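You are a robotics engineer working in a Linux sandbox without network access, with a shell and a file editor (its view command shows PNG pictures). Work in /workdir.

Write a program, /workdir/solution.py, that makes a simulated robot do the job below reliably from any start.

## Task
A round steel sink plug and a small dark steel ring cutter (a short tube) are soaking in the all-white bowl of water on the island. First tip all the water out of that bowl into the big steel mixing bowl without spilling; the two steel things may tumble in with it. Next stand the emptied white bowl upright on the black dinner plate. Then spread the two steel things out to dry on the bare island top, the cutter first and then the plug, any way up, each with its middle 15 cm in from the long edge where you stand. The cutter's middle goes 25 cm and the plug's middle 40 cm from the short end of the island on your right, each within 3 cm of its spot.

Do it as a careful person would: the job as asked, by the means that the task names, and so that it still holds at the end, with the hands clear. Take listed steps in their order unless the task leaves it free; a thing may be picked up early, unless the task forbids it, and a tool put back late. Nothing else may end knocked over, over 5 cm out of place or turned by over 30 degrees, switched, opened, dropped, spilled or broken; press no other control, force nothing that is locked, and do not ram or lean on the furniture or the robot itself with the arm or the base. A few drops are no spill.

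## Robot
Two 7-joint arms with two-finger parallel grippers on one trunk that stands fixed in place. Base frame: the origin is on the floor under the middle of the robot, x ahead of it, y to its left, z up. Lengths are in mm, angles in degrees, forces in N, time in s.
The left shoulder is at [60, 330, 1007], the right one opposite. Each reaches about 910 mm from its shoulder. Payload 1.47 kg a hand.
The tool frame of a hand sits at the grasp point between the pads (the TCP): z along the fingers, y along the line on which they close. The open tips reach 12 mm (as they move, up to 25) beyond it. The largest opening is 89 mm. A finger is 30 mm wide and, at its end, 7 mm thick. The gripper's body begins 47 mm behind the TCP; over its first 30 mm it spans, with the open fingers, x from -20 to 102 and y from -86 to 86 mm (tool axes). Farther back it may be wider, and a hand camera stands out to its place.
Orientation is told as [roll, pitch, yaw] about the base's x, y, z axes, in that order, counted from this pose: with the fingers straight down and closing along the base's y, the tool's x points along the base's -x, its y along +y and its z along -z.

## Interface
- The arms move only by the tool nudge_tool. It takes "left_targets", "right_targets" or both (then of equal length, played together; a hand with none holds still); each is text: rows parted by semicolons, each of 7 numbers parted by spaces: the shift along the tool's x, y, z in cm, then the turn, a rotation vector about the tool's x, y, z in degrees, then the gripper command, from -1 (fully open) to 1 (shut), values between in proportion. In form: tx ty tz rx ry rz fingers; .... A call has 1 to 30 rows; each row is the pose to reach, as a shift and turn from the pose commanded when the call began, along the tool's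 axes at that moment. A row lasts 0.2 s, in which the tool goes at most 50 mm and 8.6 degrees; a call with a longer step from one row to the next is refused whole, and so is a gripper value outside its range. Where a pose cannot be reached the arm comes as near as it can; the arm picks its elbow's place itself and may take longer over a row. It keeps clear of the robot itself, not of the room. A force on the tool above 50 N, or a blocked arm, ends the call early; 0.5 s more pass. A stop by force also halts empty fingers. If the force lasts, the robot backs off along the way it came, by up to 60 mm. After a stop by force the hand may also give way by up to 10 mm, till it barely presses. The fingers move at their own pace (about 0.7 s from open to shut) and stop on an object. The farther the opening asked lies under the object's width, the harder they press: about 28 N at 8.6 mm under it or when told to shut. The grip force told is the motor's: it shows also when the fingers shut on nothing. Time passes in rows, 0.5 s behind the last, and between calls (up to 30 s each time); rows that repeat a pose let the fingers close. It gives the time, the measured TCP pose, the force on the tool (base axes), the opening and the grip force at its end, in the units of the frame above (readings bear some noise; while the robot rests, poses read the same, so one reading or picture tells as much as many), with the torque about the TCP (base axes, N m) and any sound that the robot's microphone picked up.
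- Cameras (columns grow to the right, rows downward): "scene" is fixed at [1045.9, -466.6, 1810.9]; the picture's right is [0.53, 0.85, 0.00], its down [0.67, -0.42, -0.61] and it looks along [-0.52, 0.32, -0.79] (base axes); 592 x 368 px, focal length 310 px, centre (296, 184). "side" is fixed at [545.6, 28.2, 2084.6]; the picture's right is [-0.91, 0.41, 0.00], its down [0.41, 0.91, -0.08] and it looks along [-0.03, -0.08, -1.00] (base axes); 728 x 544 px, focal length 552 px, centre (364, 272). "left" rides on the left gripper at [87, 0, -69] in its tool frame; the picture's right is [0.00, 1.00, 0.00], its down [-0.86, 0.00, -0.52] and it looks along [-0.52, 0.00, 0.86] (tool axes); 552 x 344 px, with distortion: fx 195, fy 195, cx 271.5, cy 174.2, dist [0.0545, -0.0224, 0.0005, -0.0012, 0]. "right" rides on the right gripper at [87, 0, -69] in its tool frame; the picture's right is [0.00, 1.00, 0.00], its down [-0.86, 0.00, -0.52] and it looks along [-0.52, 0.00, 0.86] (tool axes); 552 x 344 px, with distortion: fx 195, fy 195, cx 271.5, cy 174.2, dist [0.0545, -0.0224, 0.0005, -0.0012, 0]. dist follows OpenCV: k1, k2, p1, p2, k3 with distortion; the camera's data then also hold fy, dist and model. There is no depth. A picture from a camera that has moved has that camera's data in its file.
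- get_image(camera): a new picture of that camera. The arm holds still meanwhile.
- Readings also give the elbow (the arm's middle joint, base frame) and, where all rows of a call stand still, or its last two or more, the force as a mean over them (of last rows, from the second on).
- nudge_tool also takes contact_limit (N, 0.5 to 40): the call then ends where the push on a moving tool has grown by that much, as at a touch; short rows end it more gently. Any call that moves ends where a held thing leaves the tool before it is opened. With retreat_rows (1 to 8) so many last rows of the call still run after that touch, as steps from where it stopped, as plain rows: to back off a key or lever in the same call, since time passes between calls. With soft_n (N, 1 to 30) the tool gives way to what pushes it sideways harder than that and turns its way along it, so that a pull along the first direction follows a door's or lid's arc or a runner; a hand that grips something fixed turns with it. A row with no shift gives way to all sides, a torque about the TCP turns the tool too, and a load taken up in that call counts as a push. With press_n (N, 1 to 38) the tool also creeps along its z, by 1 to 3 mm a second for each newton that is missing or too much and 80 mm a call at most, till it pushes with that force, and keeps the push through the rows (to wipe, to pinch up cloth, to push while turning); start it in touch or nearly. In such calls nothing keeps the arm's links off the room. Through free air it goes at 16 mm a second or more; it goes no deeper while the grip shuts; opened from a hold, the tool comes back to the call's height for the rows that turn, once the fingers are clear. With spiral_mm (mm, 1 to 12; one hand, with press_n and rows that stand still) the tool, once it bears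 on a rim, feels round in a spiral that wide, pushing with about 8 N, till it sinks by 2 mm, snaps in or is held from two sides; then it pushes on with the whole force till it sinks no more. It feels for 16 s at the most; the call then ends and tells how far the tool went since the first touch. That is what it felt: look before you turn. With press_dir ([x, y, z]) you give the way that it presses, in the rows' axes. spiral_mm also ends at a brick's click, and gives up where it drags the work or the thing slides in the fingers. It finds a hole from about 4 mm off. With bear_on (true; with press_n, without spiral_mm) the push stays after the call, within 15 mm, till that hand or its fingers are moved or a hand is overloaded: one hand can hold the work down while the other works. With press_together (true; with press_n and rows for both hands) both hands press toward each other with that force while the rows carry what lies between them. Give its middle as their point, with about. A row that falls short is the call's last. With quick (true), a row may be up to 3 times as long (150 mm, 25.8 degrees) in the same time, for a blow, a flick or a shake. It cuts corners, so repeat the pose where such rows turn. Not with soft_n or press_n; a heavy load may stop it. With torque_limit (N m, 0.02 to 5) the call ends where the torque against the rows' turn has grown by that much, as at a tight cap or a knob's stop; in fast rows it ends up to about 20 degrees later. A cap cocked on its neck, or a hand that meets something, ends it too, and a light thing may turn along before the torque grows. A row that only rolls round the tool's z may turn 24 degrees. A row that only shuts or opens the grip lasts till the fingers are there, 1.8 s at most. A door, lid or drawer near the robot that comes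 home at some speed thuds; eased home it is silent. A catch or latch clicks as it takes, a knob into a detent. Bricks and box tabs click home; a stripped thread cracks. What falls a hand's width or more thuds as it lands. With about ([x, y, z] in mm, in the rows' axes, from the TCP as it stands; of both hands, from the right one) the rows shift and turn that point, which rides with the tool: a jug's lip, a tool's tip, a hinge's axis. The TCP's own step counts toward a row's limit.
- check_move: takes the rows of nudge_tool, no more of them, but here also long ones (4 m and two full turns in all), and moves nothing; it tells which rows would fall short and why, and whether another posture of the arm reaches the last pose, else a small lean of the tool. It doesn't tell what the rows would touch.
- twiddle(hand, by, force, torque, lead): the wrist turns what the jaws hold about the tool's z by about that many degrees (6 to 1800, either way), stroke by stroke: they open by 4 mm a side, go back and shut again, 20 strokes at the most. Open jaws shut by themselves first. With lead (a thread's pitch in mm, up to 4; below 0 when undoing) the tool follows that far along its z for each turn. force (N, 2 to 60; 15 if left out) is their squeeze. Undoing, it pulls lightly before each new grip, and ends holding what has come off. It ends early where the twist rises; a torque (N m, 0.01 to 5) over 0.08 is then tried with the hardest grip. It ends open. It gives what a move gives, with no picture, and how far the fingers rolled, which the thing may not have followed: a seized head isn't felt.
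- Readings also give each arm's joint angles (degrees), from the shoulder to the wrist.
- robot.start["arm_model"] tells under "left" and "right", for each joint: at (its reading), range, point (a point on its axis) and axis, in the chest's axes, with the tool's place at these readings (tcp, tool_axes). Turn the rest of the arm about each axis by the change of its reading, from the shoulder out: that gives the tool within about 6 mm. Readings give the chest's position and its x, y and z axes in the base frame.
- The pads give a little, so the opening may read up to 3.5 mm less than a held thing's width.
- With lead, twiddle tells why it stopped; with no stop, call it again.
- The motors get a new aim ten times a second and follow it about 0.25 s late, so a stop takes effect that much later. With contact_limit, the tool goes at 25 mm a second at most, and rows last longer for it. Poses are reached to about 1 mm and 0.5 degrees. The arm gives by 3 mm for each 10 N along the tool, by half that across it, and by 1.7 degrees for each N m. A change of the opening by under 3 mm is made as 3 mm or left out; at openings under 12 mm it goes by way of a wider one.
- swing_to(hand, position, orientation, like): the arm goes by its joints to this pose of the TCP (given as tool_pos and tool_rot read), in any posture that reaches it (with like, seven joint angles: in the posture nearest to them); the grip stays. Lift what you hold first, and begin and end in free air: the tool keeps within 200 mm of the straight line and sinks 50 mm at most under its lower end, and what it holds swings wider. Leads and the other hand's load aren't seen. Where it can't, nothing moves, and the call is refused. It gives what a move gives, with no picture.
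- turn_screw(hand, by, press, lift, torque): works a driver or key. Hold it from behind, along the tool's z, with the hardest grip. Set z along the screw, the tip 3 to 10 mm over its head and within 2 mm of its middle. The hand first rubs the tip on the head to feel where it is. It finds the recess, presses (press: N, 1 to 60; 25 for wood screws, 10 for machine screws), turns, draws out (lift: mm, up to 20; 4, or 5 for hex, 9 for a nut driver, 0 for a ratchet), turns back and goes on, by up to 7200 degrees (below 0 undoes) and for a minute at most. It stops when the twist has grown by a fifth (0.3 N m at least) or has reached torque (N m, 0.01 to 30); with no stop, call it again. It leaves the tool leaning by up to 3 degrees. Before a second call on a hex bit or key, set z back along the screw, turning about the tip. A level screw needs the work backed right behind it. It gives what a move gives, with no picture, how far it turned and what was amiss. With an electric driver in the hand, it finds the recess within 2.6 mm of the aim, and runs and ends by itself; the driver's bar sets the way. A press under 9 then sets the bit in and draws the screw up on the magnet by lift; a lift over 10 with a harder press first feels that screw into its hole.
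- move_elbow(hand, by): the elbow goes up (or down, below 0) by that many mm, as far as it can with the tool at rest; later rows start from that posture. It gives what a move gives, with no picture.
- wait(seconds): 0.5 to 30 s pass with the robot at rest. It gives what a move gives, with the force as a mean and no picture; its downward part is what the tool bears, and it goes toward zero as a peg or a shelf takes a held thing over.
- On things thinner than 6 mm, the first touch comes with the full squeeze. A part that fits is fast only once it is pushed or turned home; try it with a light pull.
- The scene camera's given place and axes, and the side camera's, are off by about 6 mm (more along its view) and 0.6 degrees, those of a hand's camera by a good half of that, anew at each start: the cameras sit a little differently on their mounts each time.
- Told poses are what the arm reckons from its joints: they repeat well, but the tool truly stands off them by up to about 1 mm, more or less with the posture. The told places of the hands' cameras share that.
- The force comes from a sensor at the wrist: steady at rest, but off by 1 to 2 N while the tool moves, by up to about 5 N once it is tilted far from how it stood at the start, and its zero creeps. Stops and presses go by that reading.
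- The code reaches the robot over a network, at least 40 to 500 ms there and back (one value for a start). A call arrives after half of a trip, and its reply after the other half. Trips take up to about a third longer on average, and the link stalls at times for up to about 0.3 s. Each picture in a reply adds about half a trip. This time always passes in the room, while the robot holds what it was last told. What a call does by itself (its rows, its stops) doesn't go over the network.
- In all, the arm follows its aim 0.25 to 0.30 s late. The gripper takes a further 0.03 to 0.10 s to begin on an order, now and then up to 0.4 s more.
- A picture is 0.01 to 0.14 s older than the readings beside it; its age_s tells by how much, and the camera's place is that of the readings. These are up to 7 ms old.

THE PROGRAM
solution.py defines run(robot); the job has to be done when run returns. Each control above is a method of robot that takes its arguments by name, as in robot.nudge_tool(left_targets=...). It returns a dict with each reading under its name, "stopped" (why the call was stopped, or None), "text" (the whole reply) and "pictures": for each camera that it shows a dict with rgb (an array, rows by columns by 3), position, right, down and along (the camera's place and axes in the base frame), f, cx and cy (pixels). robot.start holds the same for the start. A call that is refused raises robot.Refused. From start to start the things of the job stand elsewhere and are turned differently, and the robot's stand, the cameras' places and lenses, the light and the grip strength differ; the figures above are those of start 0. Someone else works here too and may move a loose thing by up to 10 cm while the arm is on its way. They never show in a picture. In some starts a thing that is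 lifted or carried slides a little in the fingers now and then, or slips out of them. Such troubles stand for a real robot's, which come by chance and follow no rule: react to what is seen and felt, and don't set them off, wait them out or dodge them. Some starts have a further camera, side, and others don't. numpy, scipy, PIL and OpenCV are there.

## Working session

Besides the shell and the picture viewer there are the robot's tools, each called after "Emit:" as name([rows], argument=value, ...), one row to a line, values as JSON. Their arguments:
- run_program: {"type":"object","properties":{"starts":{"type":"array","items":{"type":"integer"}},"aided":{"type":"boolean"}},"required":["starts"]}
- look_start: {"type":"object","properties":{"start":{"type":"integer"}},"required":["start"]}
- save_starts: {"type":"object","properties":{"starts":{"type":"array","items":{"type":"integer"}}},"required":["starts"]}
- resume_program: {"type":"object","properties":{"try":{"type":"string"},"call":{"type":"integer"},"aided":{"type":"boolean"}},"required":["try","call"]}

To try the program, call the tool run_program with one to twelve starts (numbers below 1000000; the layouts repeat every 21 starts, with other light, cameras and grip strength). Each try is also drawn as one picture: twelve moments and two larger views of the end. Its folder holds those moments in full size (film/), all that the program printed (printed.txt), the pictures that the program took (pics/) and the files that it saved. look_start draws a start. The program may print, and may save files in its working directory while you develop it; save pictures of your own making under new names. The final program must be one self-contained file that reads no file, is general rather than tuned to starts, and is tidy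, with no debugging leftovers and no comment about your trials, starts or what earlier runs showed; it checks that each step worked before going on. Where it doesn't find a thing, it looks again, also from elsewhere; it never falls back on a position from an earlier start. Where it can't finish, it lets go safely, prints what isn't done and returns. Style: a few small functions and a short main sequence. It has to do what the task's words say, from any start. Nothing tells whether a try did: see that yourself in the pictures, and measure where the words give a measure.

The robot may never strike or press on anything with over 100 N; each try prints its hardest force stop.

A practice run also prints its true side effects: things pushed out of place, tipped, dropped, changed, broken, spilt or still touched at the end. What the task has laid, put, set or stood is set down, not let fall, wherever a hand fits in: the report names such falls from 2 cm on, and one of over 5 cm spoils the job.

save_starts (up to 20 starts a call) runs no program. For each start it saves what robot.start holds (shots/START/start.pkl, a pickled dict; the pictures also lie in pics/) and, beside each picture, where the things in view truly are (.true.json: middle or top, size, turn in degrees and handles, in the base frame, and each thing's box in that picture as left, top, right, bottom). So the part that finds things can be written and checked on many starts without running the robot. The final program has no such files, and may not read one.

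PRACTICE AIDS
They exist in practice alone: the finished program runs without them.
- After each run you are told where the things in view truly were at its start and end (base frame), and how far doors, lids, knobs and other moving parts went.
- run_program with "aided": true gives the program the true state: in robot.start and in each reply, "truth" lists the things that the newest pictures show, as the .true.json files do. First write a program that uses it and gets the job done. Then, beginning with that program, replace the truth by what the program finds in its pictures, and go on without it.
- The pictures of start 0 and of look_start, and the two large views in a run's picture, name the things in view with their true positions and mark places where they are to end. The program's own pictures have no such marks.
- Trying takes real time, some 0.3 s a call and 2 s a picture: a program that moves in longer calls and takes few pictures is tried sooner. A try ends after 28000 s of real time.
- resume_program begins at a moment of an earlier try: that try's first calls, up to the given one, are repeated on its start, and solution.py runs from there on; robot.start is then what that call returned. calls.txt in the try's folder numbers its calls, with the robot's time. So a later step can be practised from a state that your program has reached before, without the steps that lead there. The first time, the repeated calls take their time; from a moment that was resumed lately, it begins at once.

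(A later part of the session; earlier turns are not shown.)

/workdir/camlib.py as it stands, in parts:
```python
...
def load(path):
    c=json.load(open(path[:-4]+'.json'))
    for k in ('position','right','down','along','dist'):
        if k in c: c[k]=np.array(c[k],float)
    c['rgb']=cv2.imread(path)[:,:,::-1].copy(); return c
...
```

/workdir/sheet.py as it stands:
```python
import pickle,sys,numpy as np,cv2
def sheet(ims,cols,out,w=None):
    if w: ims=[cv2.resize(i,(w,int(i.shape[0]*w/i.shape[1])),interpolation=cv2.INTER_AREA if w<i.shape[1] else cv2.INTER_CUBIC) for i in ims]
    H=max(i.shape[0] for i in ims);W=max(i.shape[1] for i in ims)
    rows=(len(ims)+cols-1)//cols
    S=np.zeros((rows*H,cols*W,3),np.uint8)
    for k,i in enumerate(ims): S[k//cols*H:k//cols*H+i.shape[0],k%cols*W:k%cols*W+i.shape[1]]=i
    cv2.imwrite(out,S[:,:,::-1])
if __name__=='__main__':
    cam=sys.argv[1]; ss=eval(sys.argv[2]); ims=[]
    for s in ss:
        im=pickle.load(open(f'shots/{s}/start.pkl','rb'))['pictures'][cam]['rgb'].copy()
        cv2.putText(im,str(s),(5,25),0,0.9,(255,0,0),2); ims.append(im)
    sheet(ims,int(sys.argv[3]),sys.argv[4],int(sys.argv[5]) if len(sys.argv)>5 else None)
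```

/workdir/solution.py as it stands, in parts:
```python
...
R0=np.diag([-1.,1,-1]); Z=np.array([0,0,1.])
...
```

```bash
cd /workdir; cat > motion.py <<'E'
import numpy as np
import cv2
from scipy import ndimage
from scipy.spatial.transform import Rotation

UP = np.array([0.0, 0.0, 1.0])
TOP = 900.0
OPEN = 89.0


class Trouble(Exception):
    """A step did not work."""


def unit(heading):
    a = np.radians(heading)
    return np.stack([np.cos(a), np.sin(a), np.zeros_like(a)], -1)


def heading(v):
    return np.degrees(np.arctan2(v[1], v[0]))


def wrap(angle):
    return (angle + 180) % 360 - 180


def normed(v):
    return v / np.maximum(np.linalg.norm(v, axis=-1, keepdims=True), 1e-9)


def at_height(p, z):
    return np.array([p[0], p[1], z], float)


def turn(axis, angle):
    return Rotation.from_rotvec(np.multiply(axis, angle), degrees=True).as_matrix()


def attitude(camera_heading, lean=0.0, toward=0.0):
    """Tool axes: fingers down, camera to one side, then the tips swung by `lean` toward a heading."""
    x = unit(camera_heading)
    return turn(unit(toward - 90), lean) @ np.column_stack([x, np.cross(-UP, x), -UP])


class Arm:
    def __init__(self, robot, side):
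        self.robot, self.side, self.reply = robot, side, robot.start
        self.shoulder = np.add(robot.start["chest position"], robot.start["arm_model"][side]["point"][0])
        self.p, self.R = self.measured()
        self.opening = OPEN

    def read(self, name):
        return np.array(self.reply[f"{self.side}_{name}"])

    def measured(self):
        rot = Rotation.from_euler("xyz", self.read("tool_rot"), degrees=True)
        return self.read("tool_pos"), rot.as_matrix() @ attitude(180)

    def bearing(self, p):
        return heading(p - self.shoulder)

    def split(self, p, R):
        """A pose's lean (rotation vector) and its roll, 0 to 360, from the wrist's dead spot."""
        lean = normed(np.cross(-UP, R[:, 2])) * np.degrees(np.arccos(np.clip(-R[2, 2], -1, 1)))
        return lean, (heading(turn(lean, -1) @ R[:, 0]) - self.bearing(p - 247 * R[:, 2]) + 180) % 360

    def line(self, start, end, step=35.0, swing=7.0):
        """Poses from start to end, eased, with the wrist turning the way that its range allows."""
        (p0, R0), (p1, R1) = start, end
        (lean0, roll0), (lean1, roll1) = self.split(p0, R0), self.split(p1, R1)
        if p0 is self.p:
            joint = self.read("joint angles")[6] + 180
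            roll0 = joint + wrap(roll0 - joint)
        yaw0, yaw1 = (heading(turn(lean, -1) @ R[:, 0]) for lean, R in ((lean0, R0), (lean1, R1)))
        yaw = roll1 - roll0 + wrap(yaw1 - yaw0 - roll1 + roll0)
        size = max(np.linalg.norm(p1 - p0) / step, (abs(yaw) + np.linalg.norm(lean1 - lean0)) / swing)
        shares = (1 - np.cos(np.linspace(0, np.pi, int(1.6 * size) + 2)[1:])) / 2
        return [(p0 + (p1 - p0) * s, turn(lean0 + (lean1 - lean0) * s, 1) @ attitude(yaw0 + yaw * s)) for s in shares]

    def rows(self, poses):
        fingers = np.clip(1 - 2 * self.opening / OPEN, -1, 1)
        rows = [[*self.R.T @ (p - self.p) / 10, *Rotation.from_matrix(self.R.T @ R).as_rotvec(degrees=True), fingers]
                for p, R in poses]
        return {f"{self.side}_targets": "; ".join(" ".join(f"{v:.3f}" for v in row) for row in rows)}

    def reaches(self, *goals):
        poses = [(self.p, self.R)]
        for goal in goals:
            poses += self.line(poses[-1], goal, 300, 60)
        return "short" not in self.robot.check_move(**self.rows(poses[1:][-30:]))["text"]

    def play(self, poses, **options):
        """Run the poses; False where a touch or a block ended them."""
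        for i in range(0, len(poses), 30):
            self.reply = self.robot.nudge_tool(**self.rows(poses[i:i + 30]), **options)
            self.p, self.R = poses[i:i + 30][-1]
            if self.reply["stopped"] or np.linalg.norm(self.measured()[0] - self.p) > 8:
                self.p, self.R = self.measured()
                return False
        return True

    def go(self, p, R=None, step=35.0, swing=7.0, **options):
        goal = (np.asarray(p, float), self.R if R is None else R)
        return self.play(self.line((self.p, self.R), goal, step, swing), **options)

    def travel(self, p, R=None, **options):
        goal = (np.asarray(p, float), self.R if R is None else R)
        if not (self.reaches(goal) and self.go(*goal, **options)):
            raise Trouble(f"the {self.side} hand cannot get to {np.round(p)}")

    def grip(self, opening):
        self.opening = opening
        self.play([(self.p, self.R)])
        return self.read("finger_gap")
E
cat > dev.py <<'E'

import pickle
DATA=[]
def log(*a):
    with open('log.txt','a') as f: print(*a,file=f)
def info(s,tag=''):
    r=s.reply;h=s.side
    e=s.measured()[0]-s.p; a=np.degrees(Rotation.from_matrix(s.measured()[1]@s.R.T).magnitude())
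    extra={k:v for k,v in r.items() if not k.startswith(('left_','right_','chest','left j','right j')) and k not in('text','truth','pictures','clock','stopped','arm_model')}
    log(tag,r['clock'],'err',e.round(1),round(a,1),'F',r[h+'_wrist_force'],'T',r[h+'_ft_torque'],'gap',r[h+'_finger_gap'],r[h+'_finger_force'],'q',np.round(r[h+'_joint angles']).astype(int).tolist(),extra or '')
def truth(r): return {t['name']:t for t in r['truth']}
def snap(L,tag,cam=None):
    cam=cam or L.side
    r=L.robot.get_image(camera=cam); DATA.append(dict(tag=tag,pic=r['pictures'][cam],truth=r.get('truth'),last={k:v for k,v in L.reply.items() if k not in('text','truth','pictures')})); pickle.dump(DATA,open('data.pkl','wb')); return r
E
cat > e2.py <<'E'
def run(robot):
    T=truth(robot.start); L=Arm(robot,'left'); Rr=Arm(robot,'right')
    Rr.travel([250,-540,1276],attitude(-48+270*0+180+(60 if Rr.read('joint angles')[6]<0 else -60))); info(Rr,'park')
    snap(L,'start')
    b=np.array(T['cereal bowl']['centre']); m=np.array(T['steel mixing bowl']['centre']); pl=np.array(T['dinner plate']['centre'])
    a=L.bearing(b)
    R=attitude(a-90,23,a); p=at_height(b,950)-66.5*unit(a)
    L.opening=32
    L.travel(p-R[:,2]*90,R); r=snap(L,'pre')
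    b2=np.array(truth(r)['plug']['centre']); log('moved',b2-b); p[:2]+=(b2-b)[:2]; b=b2; L.go(p-R[:,2]*90)
    L.go(p,step=15,contact_limit=6)
    L.grip(0); info(L,'shut')
    L.go(p+[0,0,30],step=12); info(L,'lift')
    c=at_height(b,968); off=p-c
    u=L.bearing(m)+90; Q=turn(UP,u-a)
    R1=Q@R; off1=Q@off; U=unit(u); ax=unit(u+90)
    top=at_height(m,1110)
    L.go(L.p+[0,0,110],step=25)
    L.travel(top+off1-U*20,R1,step=30); info(L,'over'); r=snap(L,'over')
    m2=np.array(truth(r)['steel mixing bowl']['centre']); log('moved',m2-m); m=m2; top[:2]=m[:2]; L.go(top+off1-U*20)
    lip0=75*U
    def pose(t,lu,lz):
        Tq=turn(ax,t); lip=np.array([m[0],m[1],lz])+U*lu
        return lip+Tq@(off1-lip0),Tq@R1
    K=np.array([[0,55,1110],[15,65,1030],[30,55,990],[45,40,965],[60,15,952],[75,-10,945],[90,-32,945],[105,-38,947],[120,-45,965]])
    t0=0
    for t1 in (45,70,76,82,88,92,96,100,104,108,112):
        ts=np.linspace(t0,t1,int((t1-t0)/2)+1)[1:]; t0=t1
        assert L.play([pose(t,np.interp(t,K[:,0],K[:,1]),np.interp(t,K[:,0],K[:,2])) for t in ts]); r=L.reply
        T=truth(r); log('t',t1,r['left_wrist_force'],r['left_finger_gap'],[(T[n]['centre'][2],T[n]['tilt']) for n in('dark steel cookie cutter','plug') if n in T])
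    info(L,'end')
    L.go(L.p+[0,0,110])
    L.travel(top+off1-U*20,R1,step=30); info(L,'back');snap(L,'back')
    Q=turn(UP,L.bearing(pl)-a); c=at_height(pl,974)-unit(L.bearing(pl))*12
    L.travel(c+Q@off+[0,0,100]-unit(L.bearing(pl))*100,Q@R); info(L,'near'); snap(L,'near')
    L.go(c+Q@off+[0,0,15]); info(L,'above')
    L.go(c+Q@off-[0,0,15],step=4,contact_limit=3); info(L,'down')
    L.grip(32)
    L.go(L.p-L.R[:,2]*80); snap(L,'placed')
    az=L.bearing(m); A=unit(az); B=unit(az+90)
    R=attitude(az,25,az)
    L.go(L.p+[0,0,80]-unit(L.bearing(pl))*100); L.opening=89
    L.travel(at_height(m,1100)-A*50,R); snap(L,'high')
    for k,(da,db) in enumerate([(-45,0),(-25,45),(-25,-45)]):
        L.go(at_height(m,1025)+A*da+B*db); info(L,'look'); r=snap(L,'low%d'%k)
    T=truth(r)
    for n in('dark steel cookie cutter','plug'):
        if n in T: d=np.array(T[n]['centre'])-m; print('RES',n[-6:],round(d@U),round(d@ax),T[n]['centre'][2]-900,'tilt',T[n]['tilt'],end=' | ')
    print()
E
cat motion.py dev.py e2.py > solution.py
```

```text
(no output)
```

Emit:
run_program(starts=[0], aided=true)

```text
start 0: the program ran to its end; ended at 100 s after 50 calls; force stops 0; side effects: none; picture: runs/007_start0/film.png
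truly, at the start (base frame, mm): cereal bowl middle [610.0, -30.0, 934.0], turned -90.0 degrees; steel mixing bowl middle [516.0, 305.0, 962.0], turned -73.0 degrees; dinner plate middle [830.0, -100.0, 912.0], turned -90.0 degrees; dark steel cookie cutter middle [610.0, -52.0, 930.0], turned -90.0 degrees; concrete island top top [814.0, 630.0, 900.0], turned -90.0 degrees; plug middle [610.0, -30.0, 921.0], turned -90.0 degrees
truly, at the end (base frame, mm): cereal bowl middle [818.0, -93.0, 940.0], turned -86.0 degrees; steel mixing bowl middle [529.0, 311.0, 962.0], turned -71.0 degrees; dinner plate middle [830.0, -100.0, 912.0], turned -90.0 degrees; dark steel cookie cutter middle [482.0, 314.0, 914.0], turned -176.0 degrees; concrete island top top [814.0, 630.0, 900.0], turned -90.0 degrees; plug middle [526.0, 323.0, 917.0], turned 76.0 degrees; teaspoon middle [790.0, 140.0, 907.0], turned -10.0 degrees
truly, parts that move: top right island unit pan drawer slides from 0 (shut) to 685 (open) mm: 0 at the start, 0 to 0 on the way, 0 at the end; middle right island unit pan drawer slides from 0 (shut) to 685 (open) mm: 0 at the start, 0 to 0 on the way, 0 at the end
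RES cutter 7 34 14.0 tilt 90 | RES plug 19 -9 17.0 tilt 0 |
```

```bash
cd /workdir; cut -c1-220 runs/007_start0/log.txt
```

```text
park 6.0 err [-0.2 -0.3  0.6] 0.2 F [-0.1, 0.2, 0.0] T [-0.03, -0.03, -0.01] gap 88.8 0.2 q [-171, -57, 28, 77, 47, 147, 175] 
moved [  0.   0. -13.]
shut 19.8 err [-0.5  0.1 -0.5] 0.3 F [-0.2, 0.5, -0.4] T [0.09, 0.03, 0.08] gap 13.7 28.2 q [28, 10, 5, 116, -1, 31, -89] 
lift 22.4 err [0.  0.6 0.1] 0.4 F [0.2, 0.1, -4.9] T [0.15, 0.24, -0.01] gap 13.7 28.0 q [28, 8, 5, 113, -1, 36, -90] 
over 34.4 err [ 0.4 -0.   0. ] 0.0 F [0.0, 0.0, -4.4] T [-0.3, 0.02, -0.01] gap 13.7 27.5 q [25, 3, 0, 94, -21, 92, 23] 
moved [0. 0. 0.]
t 45 [0.0, 0.2, -4.3] 13.7 [(965.0, 114), (984.0, 45)]
t 70 [-0.4, 0.0, -3.9] 13.7 [(963.0, 114), (999.0, 70)]
t 76 [-0.4, -0.2, -4.0] 13.7 [(965.0, 120), (1004.0, 76)]
t 82 [-0.5, 0.1, -3.6] 13.7 [(969.0, 125), (1010.0, 82)]
t 88 [-0.6, 0.0, -3.9] 13.7 [(970.0, 128), (1015.0, 88)]
t 92 [-0.8, -0.1, -3.8] 13.7 [(914.0, 90), (1018.0, 93)]
t 96 [-0.9, -0.1, -3.5] 13.7 [(914.0, 90), (994.0, 152)]
t 100 [-1.0, -0.3, -3.2] 13.7 [(914.0, 90), (917.0, 0)]
t 104 [-1.0, 0.0, -3.3] 13.7 [(914.0, 90), (917.0, 0)]
t 108 [-1.0, -0.3, -3.2] 13.7 [(914.0, 90), (917.0, 0)]
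t 112 [-1.4, -0.3, -3.3] 13.7 [(914.0, 90), (917.0, 0)]
end 56.6 err [ 0.2 -0.6  0.2] 0.3 F [-1.4, -0.3, -3.3] T [0.16, -0.06, 0.18] gap 13.7 27.8 q [-3, 20, -29, 106, 76, 122, -40] 
back 65.0 err [ 0.2 -0.7  0.3] 0.4 F [0.0, -0.4, -3.6] T [-0.16, 0.01, -0.01] gap 13.7 28.0 q [26, 3, -1, 94, -21, 91, 23] 
near 74.6 err [-0.8  0.  -0.7] 0.3 F [0.2, -0.3, -3.8] T [0.14, 0.2, 0.01] gap 13.7 27.8 q [21, 29, 12, 72, -7, 56, -86] 
above 77.3 err [0. 0. 0.] 0.0 F [0.0, -0.3, -3.9] T [0.15, 0.17, 0.02] gap 13.7 28.0 q [28, 70, 10, 14, -10, 74, -88] {'left hand out of reach, approached as far as the arm can': 'row 5 (row 5: the arm is stretched; shor
down 80.4 err [0. 0. 0.] 0.0 F [-0.1, -0.9, -2.7] T [0.12, 0.07, 0.05] gap 13.7 28.1 q [27, 69, 10, 20, -10, 68, -88] {'stopped in row 12 (left hand)': "the force on the tool changed by as much as was asked; the commande
look 95.1 err [-0.2 -0.7  0.4] 0.3 F [0.0, -0.5, -0.4] T [0.06, -0.03, 0.03] gap 88.8 0.0 q [0, -31, 3, 145, 3, 41, -2] 
look 97.0 err [ 0.2 -0.   0. ] 0.2 F [0.1, -0.4, -0.7] T [0.05, -0.05, 0.02] gap 88.8 0.1 q [-2, -26, -2, 141, 3, 40, -9] 
look 99.5 err [-0.1 -0.7 -0.1] 0.4 F [0.2, -0.3, -0.8] T [0.05, -0.03, 0.02] gap 88.8 0.0 q [1, -26, 9, 141, 2, 40, 5] 
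```

View /workdir/runs/007_start0/film.png

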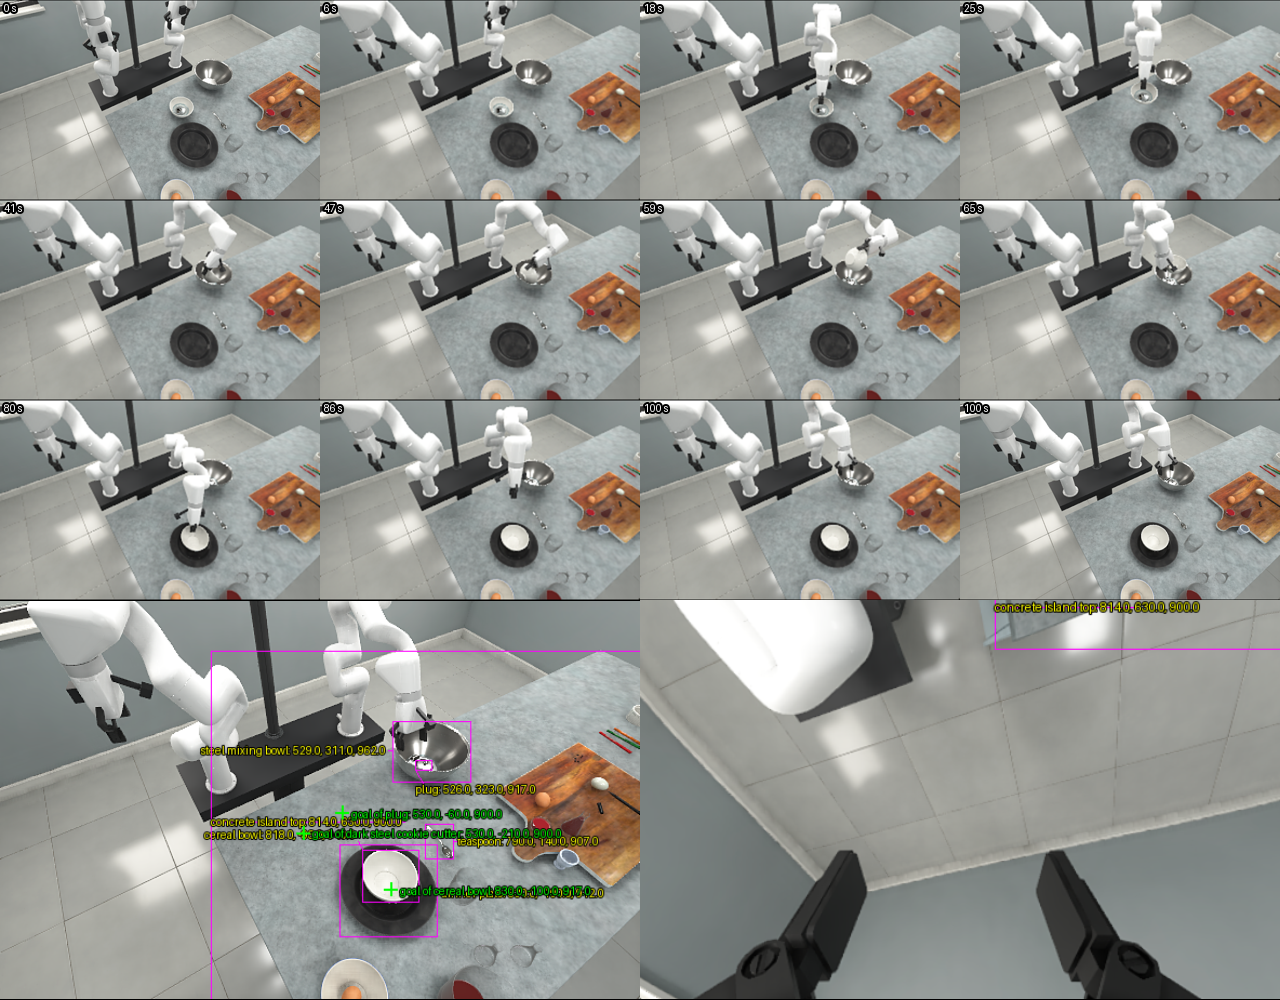

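```bash
cd /workdir; python3 - <<'E'
import pickle
for d in pickle.load(open('runs/007_start0/data.pkl','rb')):
    print(d['tag'],[t['centre'] for t in d['truth'] if 'mixing' in t['name']], d['last']['left_tool_pos'])
E
grep above runs/007_start0/log.txt
```

```text
start [[516.0, 305.0, 962.0]] [299.5, 113.6, 1308.8]
pre [[516.0, 305.0, 962.0]] [524.8, 26.0, 1033.2]
over [[516.0, 305.0, 962.0]] [511.6, 218.6, 1092.0]
back [[516.0, 305.0, 962.0]] [511.4, 217.9, 1092.3]
near [[516.0, 305.0, 962.0]] [673.4, -12.9, 1055.3]
placed [[529.0, 311.0, 962.0]] [730.7, -42.8, 1029.2]
high [[529.0, 311.0, 962.0]] [465.7, 307.7, 1100.1]
low0 [[529.0, 311.0, 962.0]] [470.9, 306.8, 1025.4]
low1 [[529.0, 311.0, 962.0]] [493.7, 351.3, 1025.0]
low2 [[529.0, 311.0, 962.0]] [488.4, 260.8, 1024.9]
above 77.3 err [0. 0. 0.] 0.0 F [0.0, -0.3, -3.9] T [0.15, 0.17, 0.02] gap 13.7 28.0 q [28, 70, 10, 14, -10, 74, -88] {'left hand out of reach, approached as far as the arm can': 'row 5 (row 5: the arm is stretched; short by 5.0 mm and 0.0 degrees)', 'the left forearm leant on something, up to 6 N': ''}
```

```bash
cd /workdir; python3 - <<'E'
s=open('e2.py').read()
s=s.replace("""Rr.travel([250,-540,1276],attitude(-48+270*0+180+(60 if Rr.read('joint angles')[6]<0 else -60))); info(Rr,'park')""","""Rr.reply=robot.swing_to(hand='right',position=[280,-520,1276],orientation=[0,0,50],like=[-40,-20,0,75,0,120,-90]); Rr.p,Rr.R=Rr.measured(); info(Rr,'park'); snap(Rr,'park')""")
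s=s.replace("-unit(L.bearing(pl))*12","-unit(L.bearing(pl))*max(0,np.linalg.norm((pl-L.shoulder)[:2])-835)")
s=s.replace("    L.go(L.p+[0,0,80]-unit(L.bearing(pl))*100); L.opening=89\n","    L.go(L.p+[0,0,80]-unit(L.bearing(pl))*100); L.opening=89\n    I=truth(robot.start)['concrete island top']; e=unit(I['yaw']); n=unit(I['yaw']+90); g=np.array(I['top'])+e*(1070-330)-n*(414-100)\n    L.travel(g+[0,0,300],attitude(L.bearing(g),20,L.bearing(g))); info(L,'corner'); snap(L,'corner')\n")
open('e2.py','w').write(s)
E
cat motion.py dev.py e2.py > solution.py
```

```text
(no output)
```

Emit:
run_program(starts=[1,2,4,5,8,12,19,20], aided=true)

```text
start 1: the program ran to its end; ended at 107 s after 53 calls; force stops 0; side effects: none; picture: runs/008_start1/film.png
truly, at the start (base frame, mm): cereal bowl middle [610.0, 20.0, 934.0], turned -90.0 degrees; steel mixing bowl middle [545.0, 312.0, 962.0], turned 96.0 degrees; dinner plate middle [830.0, -50.0, 912.0], turned -90.0 degrees; dark steel cookie cutter middle [610.0, -2.0, 930.0], turned -90.0 degrees; concrete island top top [814.0, 680.0, 900.0], turned -90.0 degrees; plug middle [610.0, 20.0, 921.0], turned -90.0 degrees
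truly, at the end (base frame, mm): cereal bowl middle [811.0, -40.0, 940.0], turned -87.0 degrees; steel mixing bowl middle [545.0, 312.0, 962.0], turned 95.0 degrees; dinner plate middle [830.0, -50.0, 912.0], turned -90.0 degrees; dark steel cookie cutter middle [581.0, 333.0, 914.0], turned 125.0 degrees; concrete island top top [814.0, 680.0, 900.0], turned -90.0 degrees; plug middle [569.0, 349.0, 918.0], turned 18.0 degrees; teaspoon middle [790.0, 190.0, 907.0], turned -10.0 degrees; top right island unit pan drawer middle [731.0, -25.0, 767.0], slid to 0.0 (shut 0.0, open 685.0)
truly, parts that move: top right island unit pan drawer slides from 0 (shut) to 685 (open) mm: 0 at the start, 0 to 0 on the way, 0 at the end; middle right island unit pan drawer slides from 0 (shut) to 685 (open) mm: 0 at the start, 0 to 0 on the way, 0 at the end
RES cutter 22 -35 14.0 tilt 90 | RES plug 38 -23 18.0 tilt 177 |

start 2: the program ran to its end; ended at 88 s after 53 calls; force stops 0; side effects: none; picture: runs/008_start2/film.png
truly, at the start (base frame, mm): cereal bowl middle [610.0, 70.0, 934.0], turned -90.0 degrees; steel mixing bowl middle [535.0, 370.0, 962.0], turned 106.0 degrees; dinner plate middle [737.0, -166.0, 912.0], turned 92.0 degrees; dark steel cookie cutter middle [610.0, 48.0, 930.0], turned -90.0 degrees; concrete island top top [814.0, 730.0, 900.0], turned -90.0 degrees; plug middle [610.0, 70.0, 921.0], turned -90.0 degrees
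truly, at the end (base frame, mm): cereal bowl middle [735.0, -164.0, 940.0], turned -101.0 degrees; steel mixing bowl middle [535.0, 370.0, 962.0], turned 106.0 degrees; dinner plate middle [737.0, -166.0, 912.0], turned 92.0 degrees; dark steel cookie cutter middle [571.0, 393.0, 914.0], turned 67.0 degrees; concrete island top top [814.0, 730.0, 900.0], turned -90.0 degrees; plug middle [536.0, 372.0, 921.0], turned 3.0 degrees; teaspoon middle [790.0, 240.0, 907.0], turned -10.0 degrees; top right island unit pan drawer middle [731.0, 25.0, 767.0], slid to 0.0 (shut 0.0, open 685.0)
truly, parts that move: top right island unit pan drawer slides from 0 (shut) to 685 (open) mm: 0 at the start, 0 to 0 on the way, 0 at the end
RES cutter 20 -38 14.0 tilt 90 | RES plug 2 -1 21.0 tilt 140 |

start 4: the program ran to its end; ended at 88 s after 53 calls; force stops 0; side effects: none; picture: runs/008_start4/film.png
truly, at the start (base frame, mm): cereal bowl middle [560.0, 70.0, 934.0], turned -90.0 degrees; steel mixing bowl middle [464.0, 406.0, 962.0], turned 171.0 degrees; dinner plate middle [780.0, 0.0, 912.0], turned -90.0 degrees; dark steel cookie cutter middle [560.0, 48.0, 930.0], turned -90.0 degrees; concrete island top top [764.0, 730.0, 900.0], turned -90.0 degrees; plug middle [560.0, 70.0, 921.0], turned -90.0 degrees
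truly, at the end (base frame, mm): cereal bowl middle [787.0, -3.0, 940.0], turned -93.0 degrees; steel mixing bowl middle [443.0, 447.0, 962.0], turned 168.0 degrees; dinner plate middle [780.0, 0.0, 912.0], turned -90.0 degrees; dark steel cookie cutter middle [449.0, 488.0, 914.0], turned -15.0 degrees; concrete island top top [764.0, 730.0, 900.0], turned -90.0 degrees; plug middle [459.0, 446.0, 928.0], turned 53.0 degrees; teaspoon middle [740.0, 240.0, 907.0], turned -10.0 degrees
truly, parts that move: top right island unit pan drawer slides from 0 (shut) to 685 (open) mm: 0 at the start, 0 to 0 on the way, 0 at the end; middle right island unit pan drawer slides from 0 (shut) to 685 (open) mm: 0 at the start, 0 to 0 on the way, 0 at the end
RES cutter 40 -14 14.0 tilt 90 | RES plug -3 -16 28.0 tilt 19 |

start 5: the program ran to its end; ended at 110 s after 54 calls; force stops 0; side effects: mixing bowl was pushed out of place; picture: runs/008_start5/film.png
truly, at the start (base frame, mm): cereal bowl middle [452.0, 481.0, 934.0], turned -45.0 degrees; steel mixing bowl middle [134.0, 658.0, 962.0], turned 163.0 degrees; dinner plate middle [658.0, 587.0, 912.0], turned -45.0 degrees; dark steel cookie cutter middle [468.0, 465.0, 930.0], turned -45.0 degrees; concrete island top top [130.0, 1092.0, 900.0], turned -45.0 degrees; plug middle [452.0, 481.0, 921.0], turned -45.0 degrees
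truly, at the end (base frame, mm): cereal bowl middle [659.0, 590.0, 940.0], turned -42.0 degrees; steel mixing bowl middle [57.0, 677.0, 962.0], turned 157.0 degrees; dinner plate middle [658.0, 587.0, 912.0], turned -45.0 degrees; concrete island top top [130.0, 1092.0, 900.0], turned -45.0 degrees; plug middle [25.0, 673.0, 932.0], turned 77.0 degrees; teaspoon middle [460.0, 728.0, 907.0], turned 35.0 degrees; brown boiled egg middle [250.0, 1051.0, 946.0], turned 157.0 degrees
truly, parts that move: top right island unit pan drawer slides from 0 (shut) to 685 (open) mm: 0 at the start, 0 to 0 on the way, 0 at the end; middle right island unit pan drawer slides from 0 (shut) to 685 (open) mm: 0 at the start, 0 to 0 on the way, 0 at the end
RES cutter 43 -6 14.0 tilt 90 | RES plug 32 10 32.0 tilt 28 |

start 8: the program ran to its end; ended at 97 s after 53 calls; force stops 0; side effects: none; picture: runs/008_start8/film.png
truly, at the start (base frame, mm): cereal bowl middle [610.0, 20.0, 934.0], turned -90.0 degrees; steel mixing bowl middle [535.0, 476.0, 962.0], turned 63.0 degrees; dinner plate middle [830.0, -50.0, 912.0], turned -90.0 degrees; dark steel cookie cutter middle [610.0, -2.0, 930.0], turned -90.0 degrees; concrete island top top [814.0, 680.0, 900.0], turned -90.0 degrees; plug middle [610.0, 20.0, 921.0], turned -90.0 degrees
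truly, at the end (base frame, mm): cereal bowl middle [811.0, -44.0, 940.0], turned -95.0 degrees; steel mixing bowl middle [528.0, 497.0, 962.0], turned 62.0 degrees; dinner plate middle [830.0, -50.0, 912.0], turned -90.0 degrees; dark steel cookie cutter middle [565.0, 492.0, 914.0], turned 127.0 degrees; concrete island top top [814.0, 680.0, 900.0], turned -90.0 degrees; plug middle [515.0, 530.0, 921.0], turned 48.0 degrees; brown boiled egg middle [870.0, 566.0, 946.0], turned 112.0 degrees; teaspoon middle [790.0, 190.0, 907.0], turned -10.0 degrees; small glass dish middle [929.0, 475.0, 940.0], turned -90.0 degrees
truly, parts that move: top right island unit pan drawer slides from 0 (shut) to 685 (open) mm: 0 at the start, 0 to 0 on the way, 0 at the end; middle right island unit pan drawer slides from 0 (shut) to 685 (open) mm: 0 at the start, 0 to 0 on the way, 0 at the end
RES cutter -17 -35 14.0 tilt 90 | RES plug 34 2 21.0 tilt 138 |

start 12: the program crashed; ended at 88 s after 42 calls; force stops 0; side effects: none; picture: runs/008_start12/film.png
truly, at the start (base frame, mm): cereal bowl middle [410.0, -180.0, 934.0], turned -90.0 degrees; steel mixing bowl middle [342.0, 276.0, 962.0], turned 5.0 degrees; dinner plate middle [630.0, -250.0, 912.0], turned -90.0 degrees; dark steel cookie cutter middle [410.0, -202.0, 930.0], turned -90.0 degrees; concrete island top top [614.0, 480.0, 900.0], turned -90.0 degrees; plug middle [410.0, -180.0, 921.0], turned -90.0 degrees; teaspoon middle [590.0, -10.0, 907.0], turned -10.0 degrees
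truly, at the end (base frame, mm): cereal bowl middle [632.0, -253.0, 940.0], turned -76.0 degrees; steel mixing bowl middle [342.0, 276.0, 962.0], turned 5.0 degrees; dinner plate middle [630.0, -250.0, 912.0], turned -90.0 degrees; dark steel cookie cutter middle [331.0, 276.0, 914.0], turned -179.0 degrees; concrete island top top [614.0, 480.0, 900.0], turned -90.0 degrees; plug middle [349.0, 312.0, 917.0], turned -71.0 degrees; teaspoon middle [590.0, -10.0, 907.0], turned -10.0 degrees; tumbler middle [750.0, -80.0, 946.0], turned -90.0 degrees
Traceback (most recent call last):
  File "solution.py", line 173, in run
    L.travel(g+[0,0,300],attitude(L.bearing(g),20,L.bearing(g))); info(L,'corner'); snap(L,'corner')
    ~~~~~~~~^^^^^^^^^^^^^^^^^^^^^^^^^^^^^^^^^^^^^^^^^^^^^^^^^^^^
  File "solution.py", line 110, in travel
    raise Trouble(f"the {self.side} hand cannot get to {np.round(p)}")
<run_path>.Trouble: the left hand cannot get to [ 300. -260. 1200.]

start 19: the program ran to its end; ended at 91 s after 53 calls; force stops 0; side effects: none; picture: runs/008_start19/film.png
truly, at the start (base frame, mm): cereal bowl middle [560.0, -30.0, 934.0], turned -90.0 degrees; steel mixing bowl middle [483.0, 255.0, 962.0], turned 177.0 degrees; dinner plate middle [780.0, -100.0, 912.0], turned -90.0 degrees; dark steel cookie cutter middle [560.0, -52.0, 930.0], turned -90.0 degrees; concrete island top top [764.0, 630.0, 900.0], turned -90.0 degrees; plug middle [560.0, -30.0, 921.0], turned -90.0 degrees
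truly, at the end (base frame, mm): cereal bowl middle [783.0, -102.0, 940.0], turned -81.0 degrees; steel mixing bowl middle [483.0, 255.0, 962.0], turned 177.0 degrees; dinner plate middle [780.0, -100.0, 912.0], turned -90.0 degrees; dark steel cookie cutter middle [497.0, 324.0, 934.0], turned -43.0 degrees; concrete island top top [764.0, 630.0, 900.0], turned -90.0 degrees; plug middle [491.0, 293.0, 936.0], turned 28.0 degrees; teaspoon middle [740.0, 140.0, 907.0], turned -10.0 degrees
truly, parts that move: top right island unit pan drawer slides from 0 (shut) to 685 (open) mm: 0 at the start, 0 to 0 on the way, 0 at the end; middle right island unit pan drawer slides from 0 (shut) to 685 (open) mm: 0 at the start, 0 to 0 on the way, 0 at the end
RES cutter 70 -2 34.0 tilt 44 | RES plug 39 -1 36.0 tilt 43 |

start 20: the program ran to its end; ended at 96 s after 53 calls; force stops 0; side effects: none; picture: runs/008_start20/film.png
truly, at the start (base frame, mm): cereal bowl middle [560.0, 20.0, 934.0], turned -90.0 degrees; steel mixing bowl middle [474.0, 460.0, 962.0], turned -84.0 degrees; dinner plate middle [780.0, -50.0, 912.0], turned -90.0 degrees; dark steel cookie cutter middle [560.0, -2.0, 930.0], turned -90.0 degrees; concrete island top top [764.0, 680.0, 900.0], turned -90.0 degrees; plug middle [560.0, 20.0, 921.0], turned -90.0 degrees
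truly, at the end (base frame, mm): cereal bowl middle [789.0, -55.0, 940.0], turned -78.0 degrees; steel mixing bowl middle [455.0, 504.0, 962.0], turned -84.0 degrees; dinner plate middle [780.0, -50.0, 912.0], turned -90.0 degrees; dark steel cookie cutter middle [416.0, 475.0, 914.0], turned 36.0 degrees; concrete island top top [764.0, 680.0, 900.0], turned -90.0 degrees; plug middle [431.0, 532.0, 921.0], turned 8.0 degrees; brown boiled egg middle [820.0, 566.0, 946.0], turned 112.0 degrees; teaspoon middle [740.0, 190.0, 907.0], turned -10.0 degrees; small glass dish middle [879.0, 475.0, 940.0], turned -90.0 degrees
truly, parts that move: top right island unit pan drawer slides from 0 (shut) to 685 (open) mm: 0 at the start, 0 to 0 on the way, 0 at the end; middle right island unit pan drawer slides from 0 (shut) to 685 (open) mm: 0 at the start, 0 to 0 on the way, 0 at the end
RES cutter -16 46 14.0 tilt 90 | RES plug 34 15 21.0 tilt 140 |
```

```bash
cd /workdir; grep -h -A14 '^over' runs/008_start5/log.txt | cut -c1-330; for s in 4 8 20; do grep -h -E '^(over|moved|end|t 45|t 112)' runs/008_start$s/log.txt | cut -c1-230; done; python3 - <<'E'
import pickle,cv2,numpy as np,glob
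from sheet import sheet
ims=[]
for r in ['007_start0']+['008_start%d'%s for s in (1,2,4,5,8,19,20)]:
    D=pickle.load(open(f'runs/{r}/data.pkl','rb'))
    print(r,[(d['tag'],[t['centre'][:2] for t in d['truth'] if 'mixing' in t['name']]) for d in D if d['tag'] in('pre','over','back','placed')])
    im=[d for d in D if d['tag']=='low0'][0]['pic']['rgb'][50:290,156:396]
    im=cv2.resize(im,None,fx=1.8,fy=1.8,interpolation=cv2.INTER_CUBIC); cv2.putText(im,r,(5,20),0,.6,(255,0,0),1); ims.append(im)
sheet(ims,4,'v/a.png')
E
```

```text
over 37.0 err [-0.1  0.5 -0.7] 0.4 F [-0.3, 0.1, -4.3] T [-0.08, -0.34, 0.01] gap 13.6 28.1 q [-27, -19, -17, 115, -24, 96, 34] 
moved [-76.  18.   0.]
t 45 [0.4, -0.3, -4.3] 13.6 [(964.0, 116), (983.0, 46)]
t 70 [0.6, -0.2, -3.9] 13.6 [(963.0, 113), (999.0, 70)]
t 76 [0.8, -0.3, -3.5] 13.6 [(965.0, 119), (1003.0, 76)]
t 82 [0.9, -0.2, -3.5] 13.6 [(969.0, 125), (1010.0, 82)]
t 88 [1.0, -0.3, -3.2] 13.6 [(922.0, 175), (1015.0, 89)]
t 92 [1.0, -0.4, -3.4] 13.6 [(914.0, 90), (1018.0, 93)]
t 96 [1.2, -0.3, -2.6] 13.2 [(914.0, 90), (979.0, 170)]
t 100 [1.5, -0.4, -2.7] 13.2 [(914.0, 90), (932.0, 29)]
t 104 [1.0, 0.0, -2.5] 13.2 [(914.0, 90), (932.0, 29)]
t 108 [0.9, -0.2, -2.9] 13.2 [(914.0, 90), (932.0, 29)]
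t 112 [1.1, 0.0, -2.5] 13.2 [(914.0, 90), (932.0, 29)]
end 60.0 err [-0.4  0.4 -0.6] 0.1 F [1.1, 0.0, -2.5] T [0.08, 0.26, -0.03] gap 13.2 27.7 q [-16, -71, -84, 122, 18, 87, -5] 
back 68.6 err [-0.3 -0.5  0. ] 0.1 F [-0.4, 0.2, -3.7] T [-0.05, -0.25, 0.0] gap 13.6 28.6 q [-28, -27, -24, 120, -31, 96, 28] 
moved [  0.   0. -13.]
over 29.3 err [ 0.4 -0.8 -0.7] 0.3 F [0.0, -0.2, -4.6] T [-0.29, -0.05, 0.01] gap 13.3 27.7 q [18, -5, -4, 104, -21, 92, 25] 
moved [-21.  40.   0.]
t 45 [0.3, -0.2, -4.6] 13.3 [(959.0, 91), (981.0, 44)]
t 112 [0.0, -0.5, -3.5] 13.3 [(914.0, 90), (928.0, 19)]
end 48.6 err [-0.4  0.6 -0.6] 0.2 F [0.0, -0.5, -3.5] T [0.13, -0.08, 0.0] gap 13.3 27.8 q [-1, 22, -57, 110, 72, 136, -48] 
moved [  0.   0. -13.]
over 31.1 err [-0.3 -0.   0.5] 0.3 F [-0.1, 0.0, -4.6] T [-0.25, -0.1, -0.02] gap 13.6 24.8 q [21, 11, -20, 85, -18, 91, 18] 
moved [-8. 22.  0.]
t 45 [0.0, 0.0, -4.5] 13.2 [(959.0, 89), (980.0, 44)]
t 112 [0.0, -0.4, -3.6] 12.8 [(914.0, 90), (921.0, 140)]
end 51.7 err [-0.9  0.2 -0.4] 0.2 F [0.0, -0.4, -3.6] T [0.11, -0.02, -0.05] gap 12.8 25.4 q [-23, 29, -32, 95, 82, 127, -37] 
moved [  0.   0. -13.]
over 32.1 err [-0.   0.2 -0.3] 0.3 F [-0.1, -0.1, -4.4] T [-0.25, -0.1, 0.0] gap 13.6 28.5 q [40, -1, -34, 99, -22, 92, 24] 
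moved [-19.  44.   0.]
t 45 [0.2, 0.0, -4.4] 13.6 [(963.0, 113), (982.0, 44)]
t 112 [0.4, -0.2, -3.7] 13.3 [(914.0, 90), (921.0, 139)]
end 52.1 err [ 0.6 -0.2 -0.5] 0.3 F [0.4, -0.2, -3.7] T [0.0, 0.04, -0.07] gap 13.3 28.2 q [63, -55, -96, 110, 32, 86, -16] 
007_start0 [('pre', [[516.0, 305.0]]), ('over', [[516.0, 305.0]]), ('back', [[516.0, 305.0]]), ('placed', [[529.0, 311.0]])]
008_start1 [('pre', [[545.0, 312.0]]), ('over', [[545.0, 312.0]]), ('back', [[545.0, 312.0]]), ('placed', [[545.0, 312.0]])]
008_start2 [('pre', [[535.0, 370.0]]), ('over', [[535.0, 370.0]]), ('back', [[535.0, 370.0]]), ('placed', [[535.0, 370.0]])]
008_start4 [('pre', [[464.0, 406.0]]), ('over', [[443.0, 446.0]]), ('back', [[442.0, 447.0]]), ('placed', [[443.0, 447.0]])]
008_start5 [('pre', [[134.0, 658.0]]), ('over', [[58.0, 676.0]]), ('back', [[57.0, 677.0]]), ('placed', [[57.0, 677.0]])]
008_start8 [('pre', [[535.0, 476.0]]), ('over', [[527.0, 498.0]]), ('back', [[527.0, 498.0]]), ('placed', [[528.0, 497.0]])]
008_start19 [('pre', [[483.0, 255.0]]), ('over', [[483.0, 255.0]]), ('back', [[483.0, 255.0]]), ('placed', [[483.0, 255.0]])]
008_start20 [('pre', [[474.0, 460.0]]), ('over', [[455.0, 504.0]]), ('back', [[455.0, 504.0]]), ('placed', [[455.0, 504.0]])]
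```

View /workdir/v/a.png

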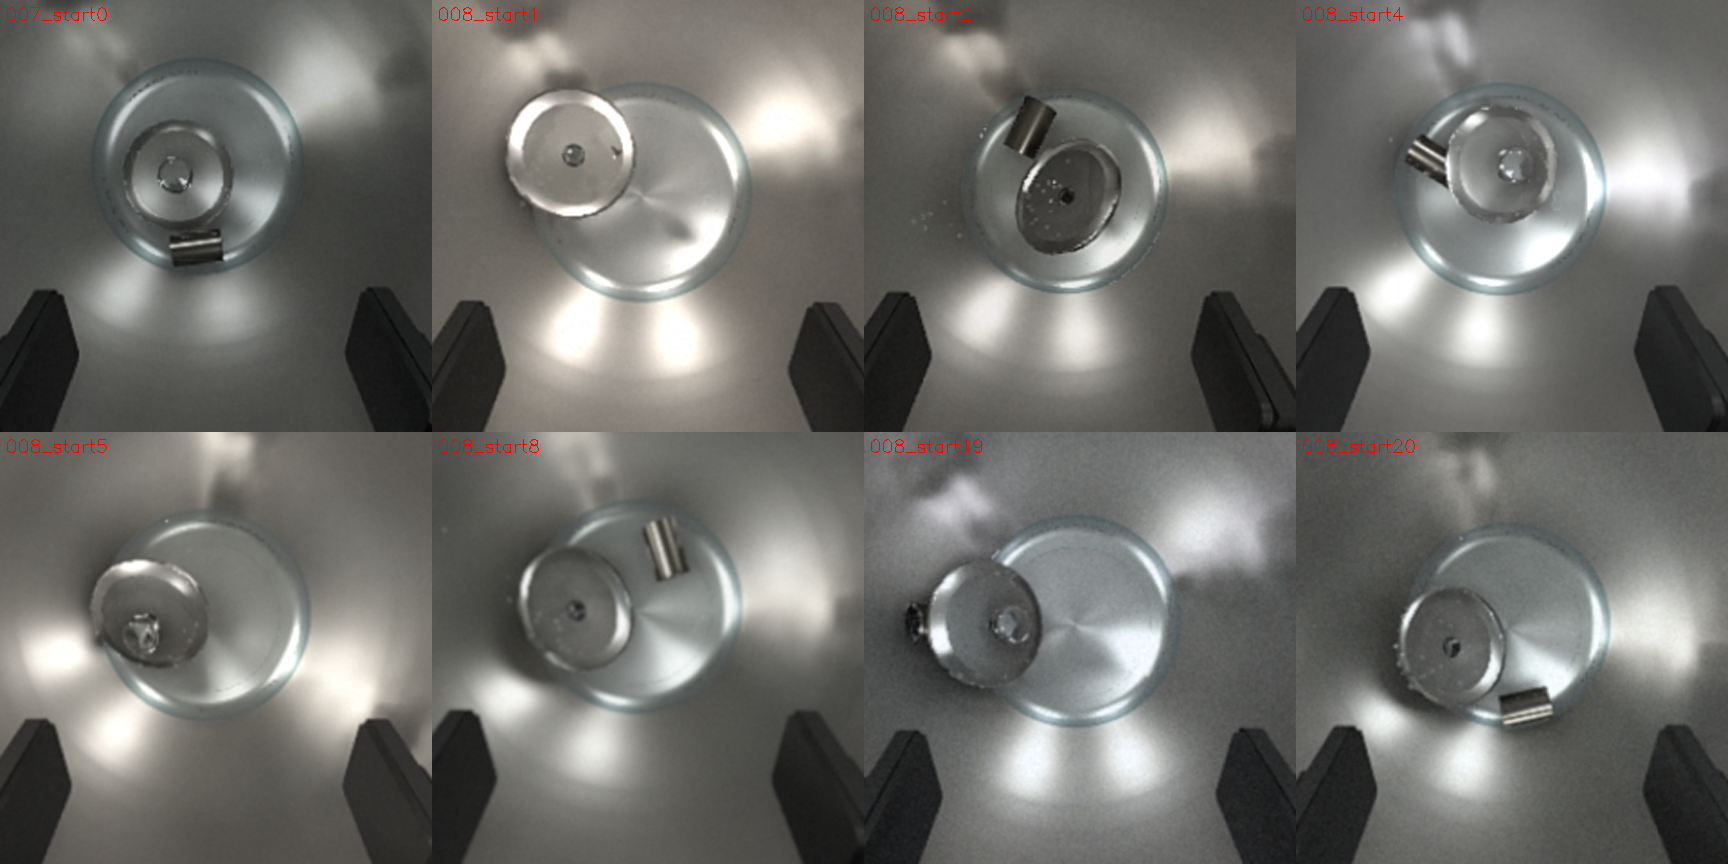

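```bash
cd /workdir; cat > vision.py <<'E'


RNG = np.random.default_rng(0)


class View:
    """A picture, its camera and its thinned edges."""

    def __init__(self, picture, shift=0.0):
        self.cam = picture
        self.eye = picture["position"] + shift
        self.axes = np.column_stack([picture[k] for k in ("right", "down", "along")])
        self.rgb = picture["rgb"].astype(np.float32)
        grey = cv2.GaussianBlur(cv2.resize(np.sqrt(self.rgb.mean(2)), None, fx=2, fy=2, interpolation=cv2.INTER_CUBIC), (0, 0), 1.6)
        gx, gy = cv2.Sobel(grey, cv2.CV_32F, 1, 0), cv2.Sobel(grey, cv2.CV_32F, 0, 1)
        size = np.hypot(gx, gy) + 1e-6
        ridge = cv2.Canny((100 * gx).astype(np.int16), (100 * gy).astype(np.int16), 10, 10, L2gradient=True) > 0
        c, s = gx / size, gy / size
        weight = ridge * size ** 2 / (size ** 2 + 0.8 ** 2)
        self.edges = np.dstack([c * c - s * s, 2 * c * s, c, s]) * weight[..., None]
        self.blurred = {}

    def project(self, points):
        local = (points - self.eye) @ self.axes
        xy = local[..., :2] / np.maximum(local[..., 2:], 1e-3)
        r2 = np.minimum((xy ** 2).sum(-1, keepdims=True), 2.5)
        k1, k2 = self.cam.get("dist", (0, 0))[:2]
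        return xy * (1 + r2 * (k1 + r2 * k2)) * self.cam["f"] + (self.cam["cx"], self.cam["cy"])

    def support(self, points, tangents, blur, signed):
        """How well the edges follow the outlines: 1 where a crisp edge runs all along."""
        if blur not in self.blurred:
            self.blurred[blur] = cv2.GaussianBlur(self.edges, (0, 0), 2 * blur) * 5 * blur
        at = self.project(points)
        c, s = np.moveaxis(normed(self.project(points + tangents) - at), -1, 0)
        e = sample(self.blurred[blur], 2 * at + 0.5)
        along = e[..., 0] * (s * s - c * c) - e[..., 1] * 2 * c * s
        if signed:
            along = np.minimum(along, e[..., 3] * c - e[..., 2] * s)
        return np.clip(along, -0.3, 1).mean(-1)

    def colours(self, points):
        return sample(self.rgb, self.project(points)[None])[0]


def sample(image, at):
    at = at.astype(np.float32)
    return cv2.remap(image, at[..., 0], at[..., 1], cv2.INTER_LINEAR)


def score(views, outline, guesses, blur, signed=False):
    parts = np.array_split(guesses, len(guesses) // 4000 + 1)
    return np.concatenate([np.mean([v.support(*outline(g, v.eye), blur, signed) for v in views], 0) for g in parts])


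def fit(views, outline, guesses, spread, blurs=(3, 2, 1), keep=12, signed=False):
    """Climb from the best guesses to where the outline lies on edges; gives the results, best first, with scores."""
    best = guesses[np.argsort(-score(views, outline, guesses, blurs[0], signed))[:keep]]
    for blur in blurs:
        for shrink in (1, 0.7, 0.5, 0.3):
            steps = RNG.normal(size=(len(best), 40, best.shape[1])) * spread * shrink * blur / blurs[0]
            steps[:, 0] = 0
            trials = best[:, None] + steps
            scores = score(views, outline, trials.reshape(-1, best.shape[1]), blur, signed).reshape(len(best), -1)
            best = trials[np.arange(len(best)), scores.argmax(1)]
    order = np.argsort(-scores.max(1))
    return best[order], scores.max(1)[order]


def grid(centre, reach, step):
    axis = np.arange(-reach, reach + 1, step)
    offsets = np.stack(np.meshgrid(axis, axis), -1).reshape(-1, 2)
    return np.asarray(centre)[:2] + offsets[np.hypot(*offsets.T) <= reach]


def ring(centres, axes, radius, count=32):
    """Points and tangents of circles."""
    a = normed(np.cross(axes, [0.6, 0.8, 0.001]))[..., None, :]
    b = np.cross(axes[..., None, :], a)
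    t = np.linspace(0, 2 * np.pi, count, endpoint=False)[:, None]
    points = centres[..., None, :] + radius * (a * np.cos(t) + b * np.sin(t))
    return points, np.broadcast_to(b * np.cos(t) - a * np.sin(t), points.shape)


def joined(*outlines):
    return tuple(np.concatenate(part, -2) for part in zip(*outlines))


def level_rings(*rings):
    """Outline of a round thing that stands level: circles given as (radius, height)."""
    def outline(xy, eye):
        return joined(*(ring(np.column_stack([xy, np.full(len(xy), z)]), UP, r, int(r / 3) + 8) for r, z in rings))
    return outline
E
cat > t3.py <<'E'
exec(open('motion.py').read()+open('vision.py').read())
import pickle,json,glob,time,sys
def truth(s):
    T={}
    for f in glob.glob(f'shots/{s}/pics/*.true.json'):
        for t in json.load(open(f))['things']: T[t['name']]=t
    return T
def st(s): return pickle.load(open(f'shots/{s}/start.pkl','rb'))
E
cat > t4.py <<'E'
exec(open('t3.py').read())
# mean finger outline: fit free 3D polyline + per-picture shifts
C=np.array([[15,51.5,-8],[15,51.5,12],[15,44.5,12],[-15,44.5,12],[-15,44.5,-25]],float)
def fingers(C,p,R):
    t=np.linspace(.15,.85,6)[:,None,None]
    pts=(C[:-1]+t*(C[1:]-C[:-1])).reshape(-1,3); tan=np.tile(normed(C[1:]-C[:-1]),(6,1))
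    pts=np.vstack([pts,pts*[1,-1,1]]); tan=np.vstack([tan,-tan*[1,-1,1]])
    return lambda g,eye:(p+(pts-g[:,None])@R.T,np.broadcast_to(tan@R.T,(len(g),)+tan.shape))
S=[]
for s in range(40):
    d=st(s)
    for h in('left','right'):
        p=np.array(d[h+'_tool_pos']);R=Rotation.from_euler('xyz',d[h+'_tool_rot'],degrees=True).as_matrix()@attitude(180)
        S.append((View(d['pictures'][h]),p,R))
for it in range(2):
    G=[];Q=[]
    for v,p,R in S:
        g,q=fit([v],fingers(C,p,R),RNG.normal(size=(1500,3))*4,1.5,blurs=(2,1,.7),keep=4,signed=True); G.append(g[0]);Q.append(q[0])
    G=np.array(G);print('mean',G.mean(0).round(2),'sd',G.std(0).round(2),'q',np.percentile(Q,[0,5,50,100]).round(2))
    def tot(C): return np.mean([score([v],fingers(C,p,R),g[None],.7,True)[0] for (v,p,R),g in list(zip(S,G))[::3]])
    b=tot(C)
    for k in range(200):
        D=C.copy(); i=RNG.integers(5); D[i,1]+=RNG.normal()*.5*(i in(0,1,4)); D[i,2]+=RNG.normal()*.5*(i in (1,2,3)); t=tot(D)
        if t>b: b,C=t,D
    print(b,C.round(1).tolist())
E
time python3 t4.py
```

```text
bash:  1973 Killed                     python3 t4.py

real	0m37.912s
user	0m5.814s
sys	0m14.035s
```

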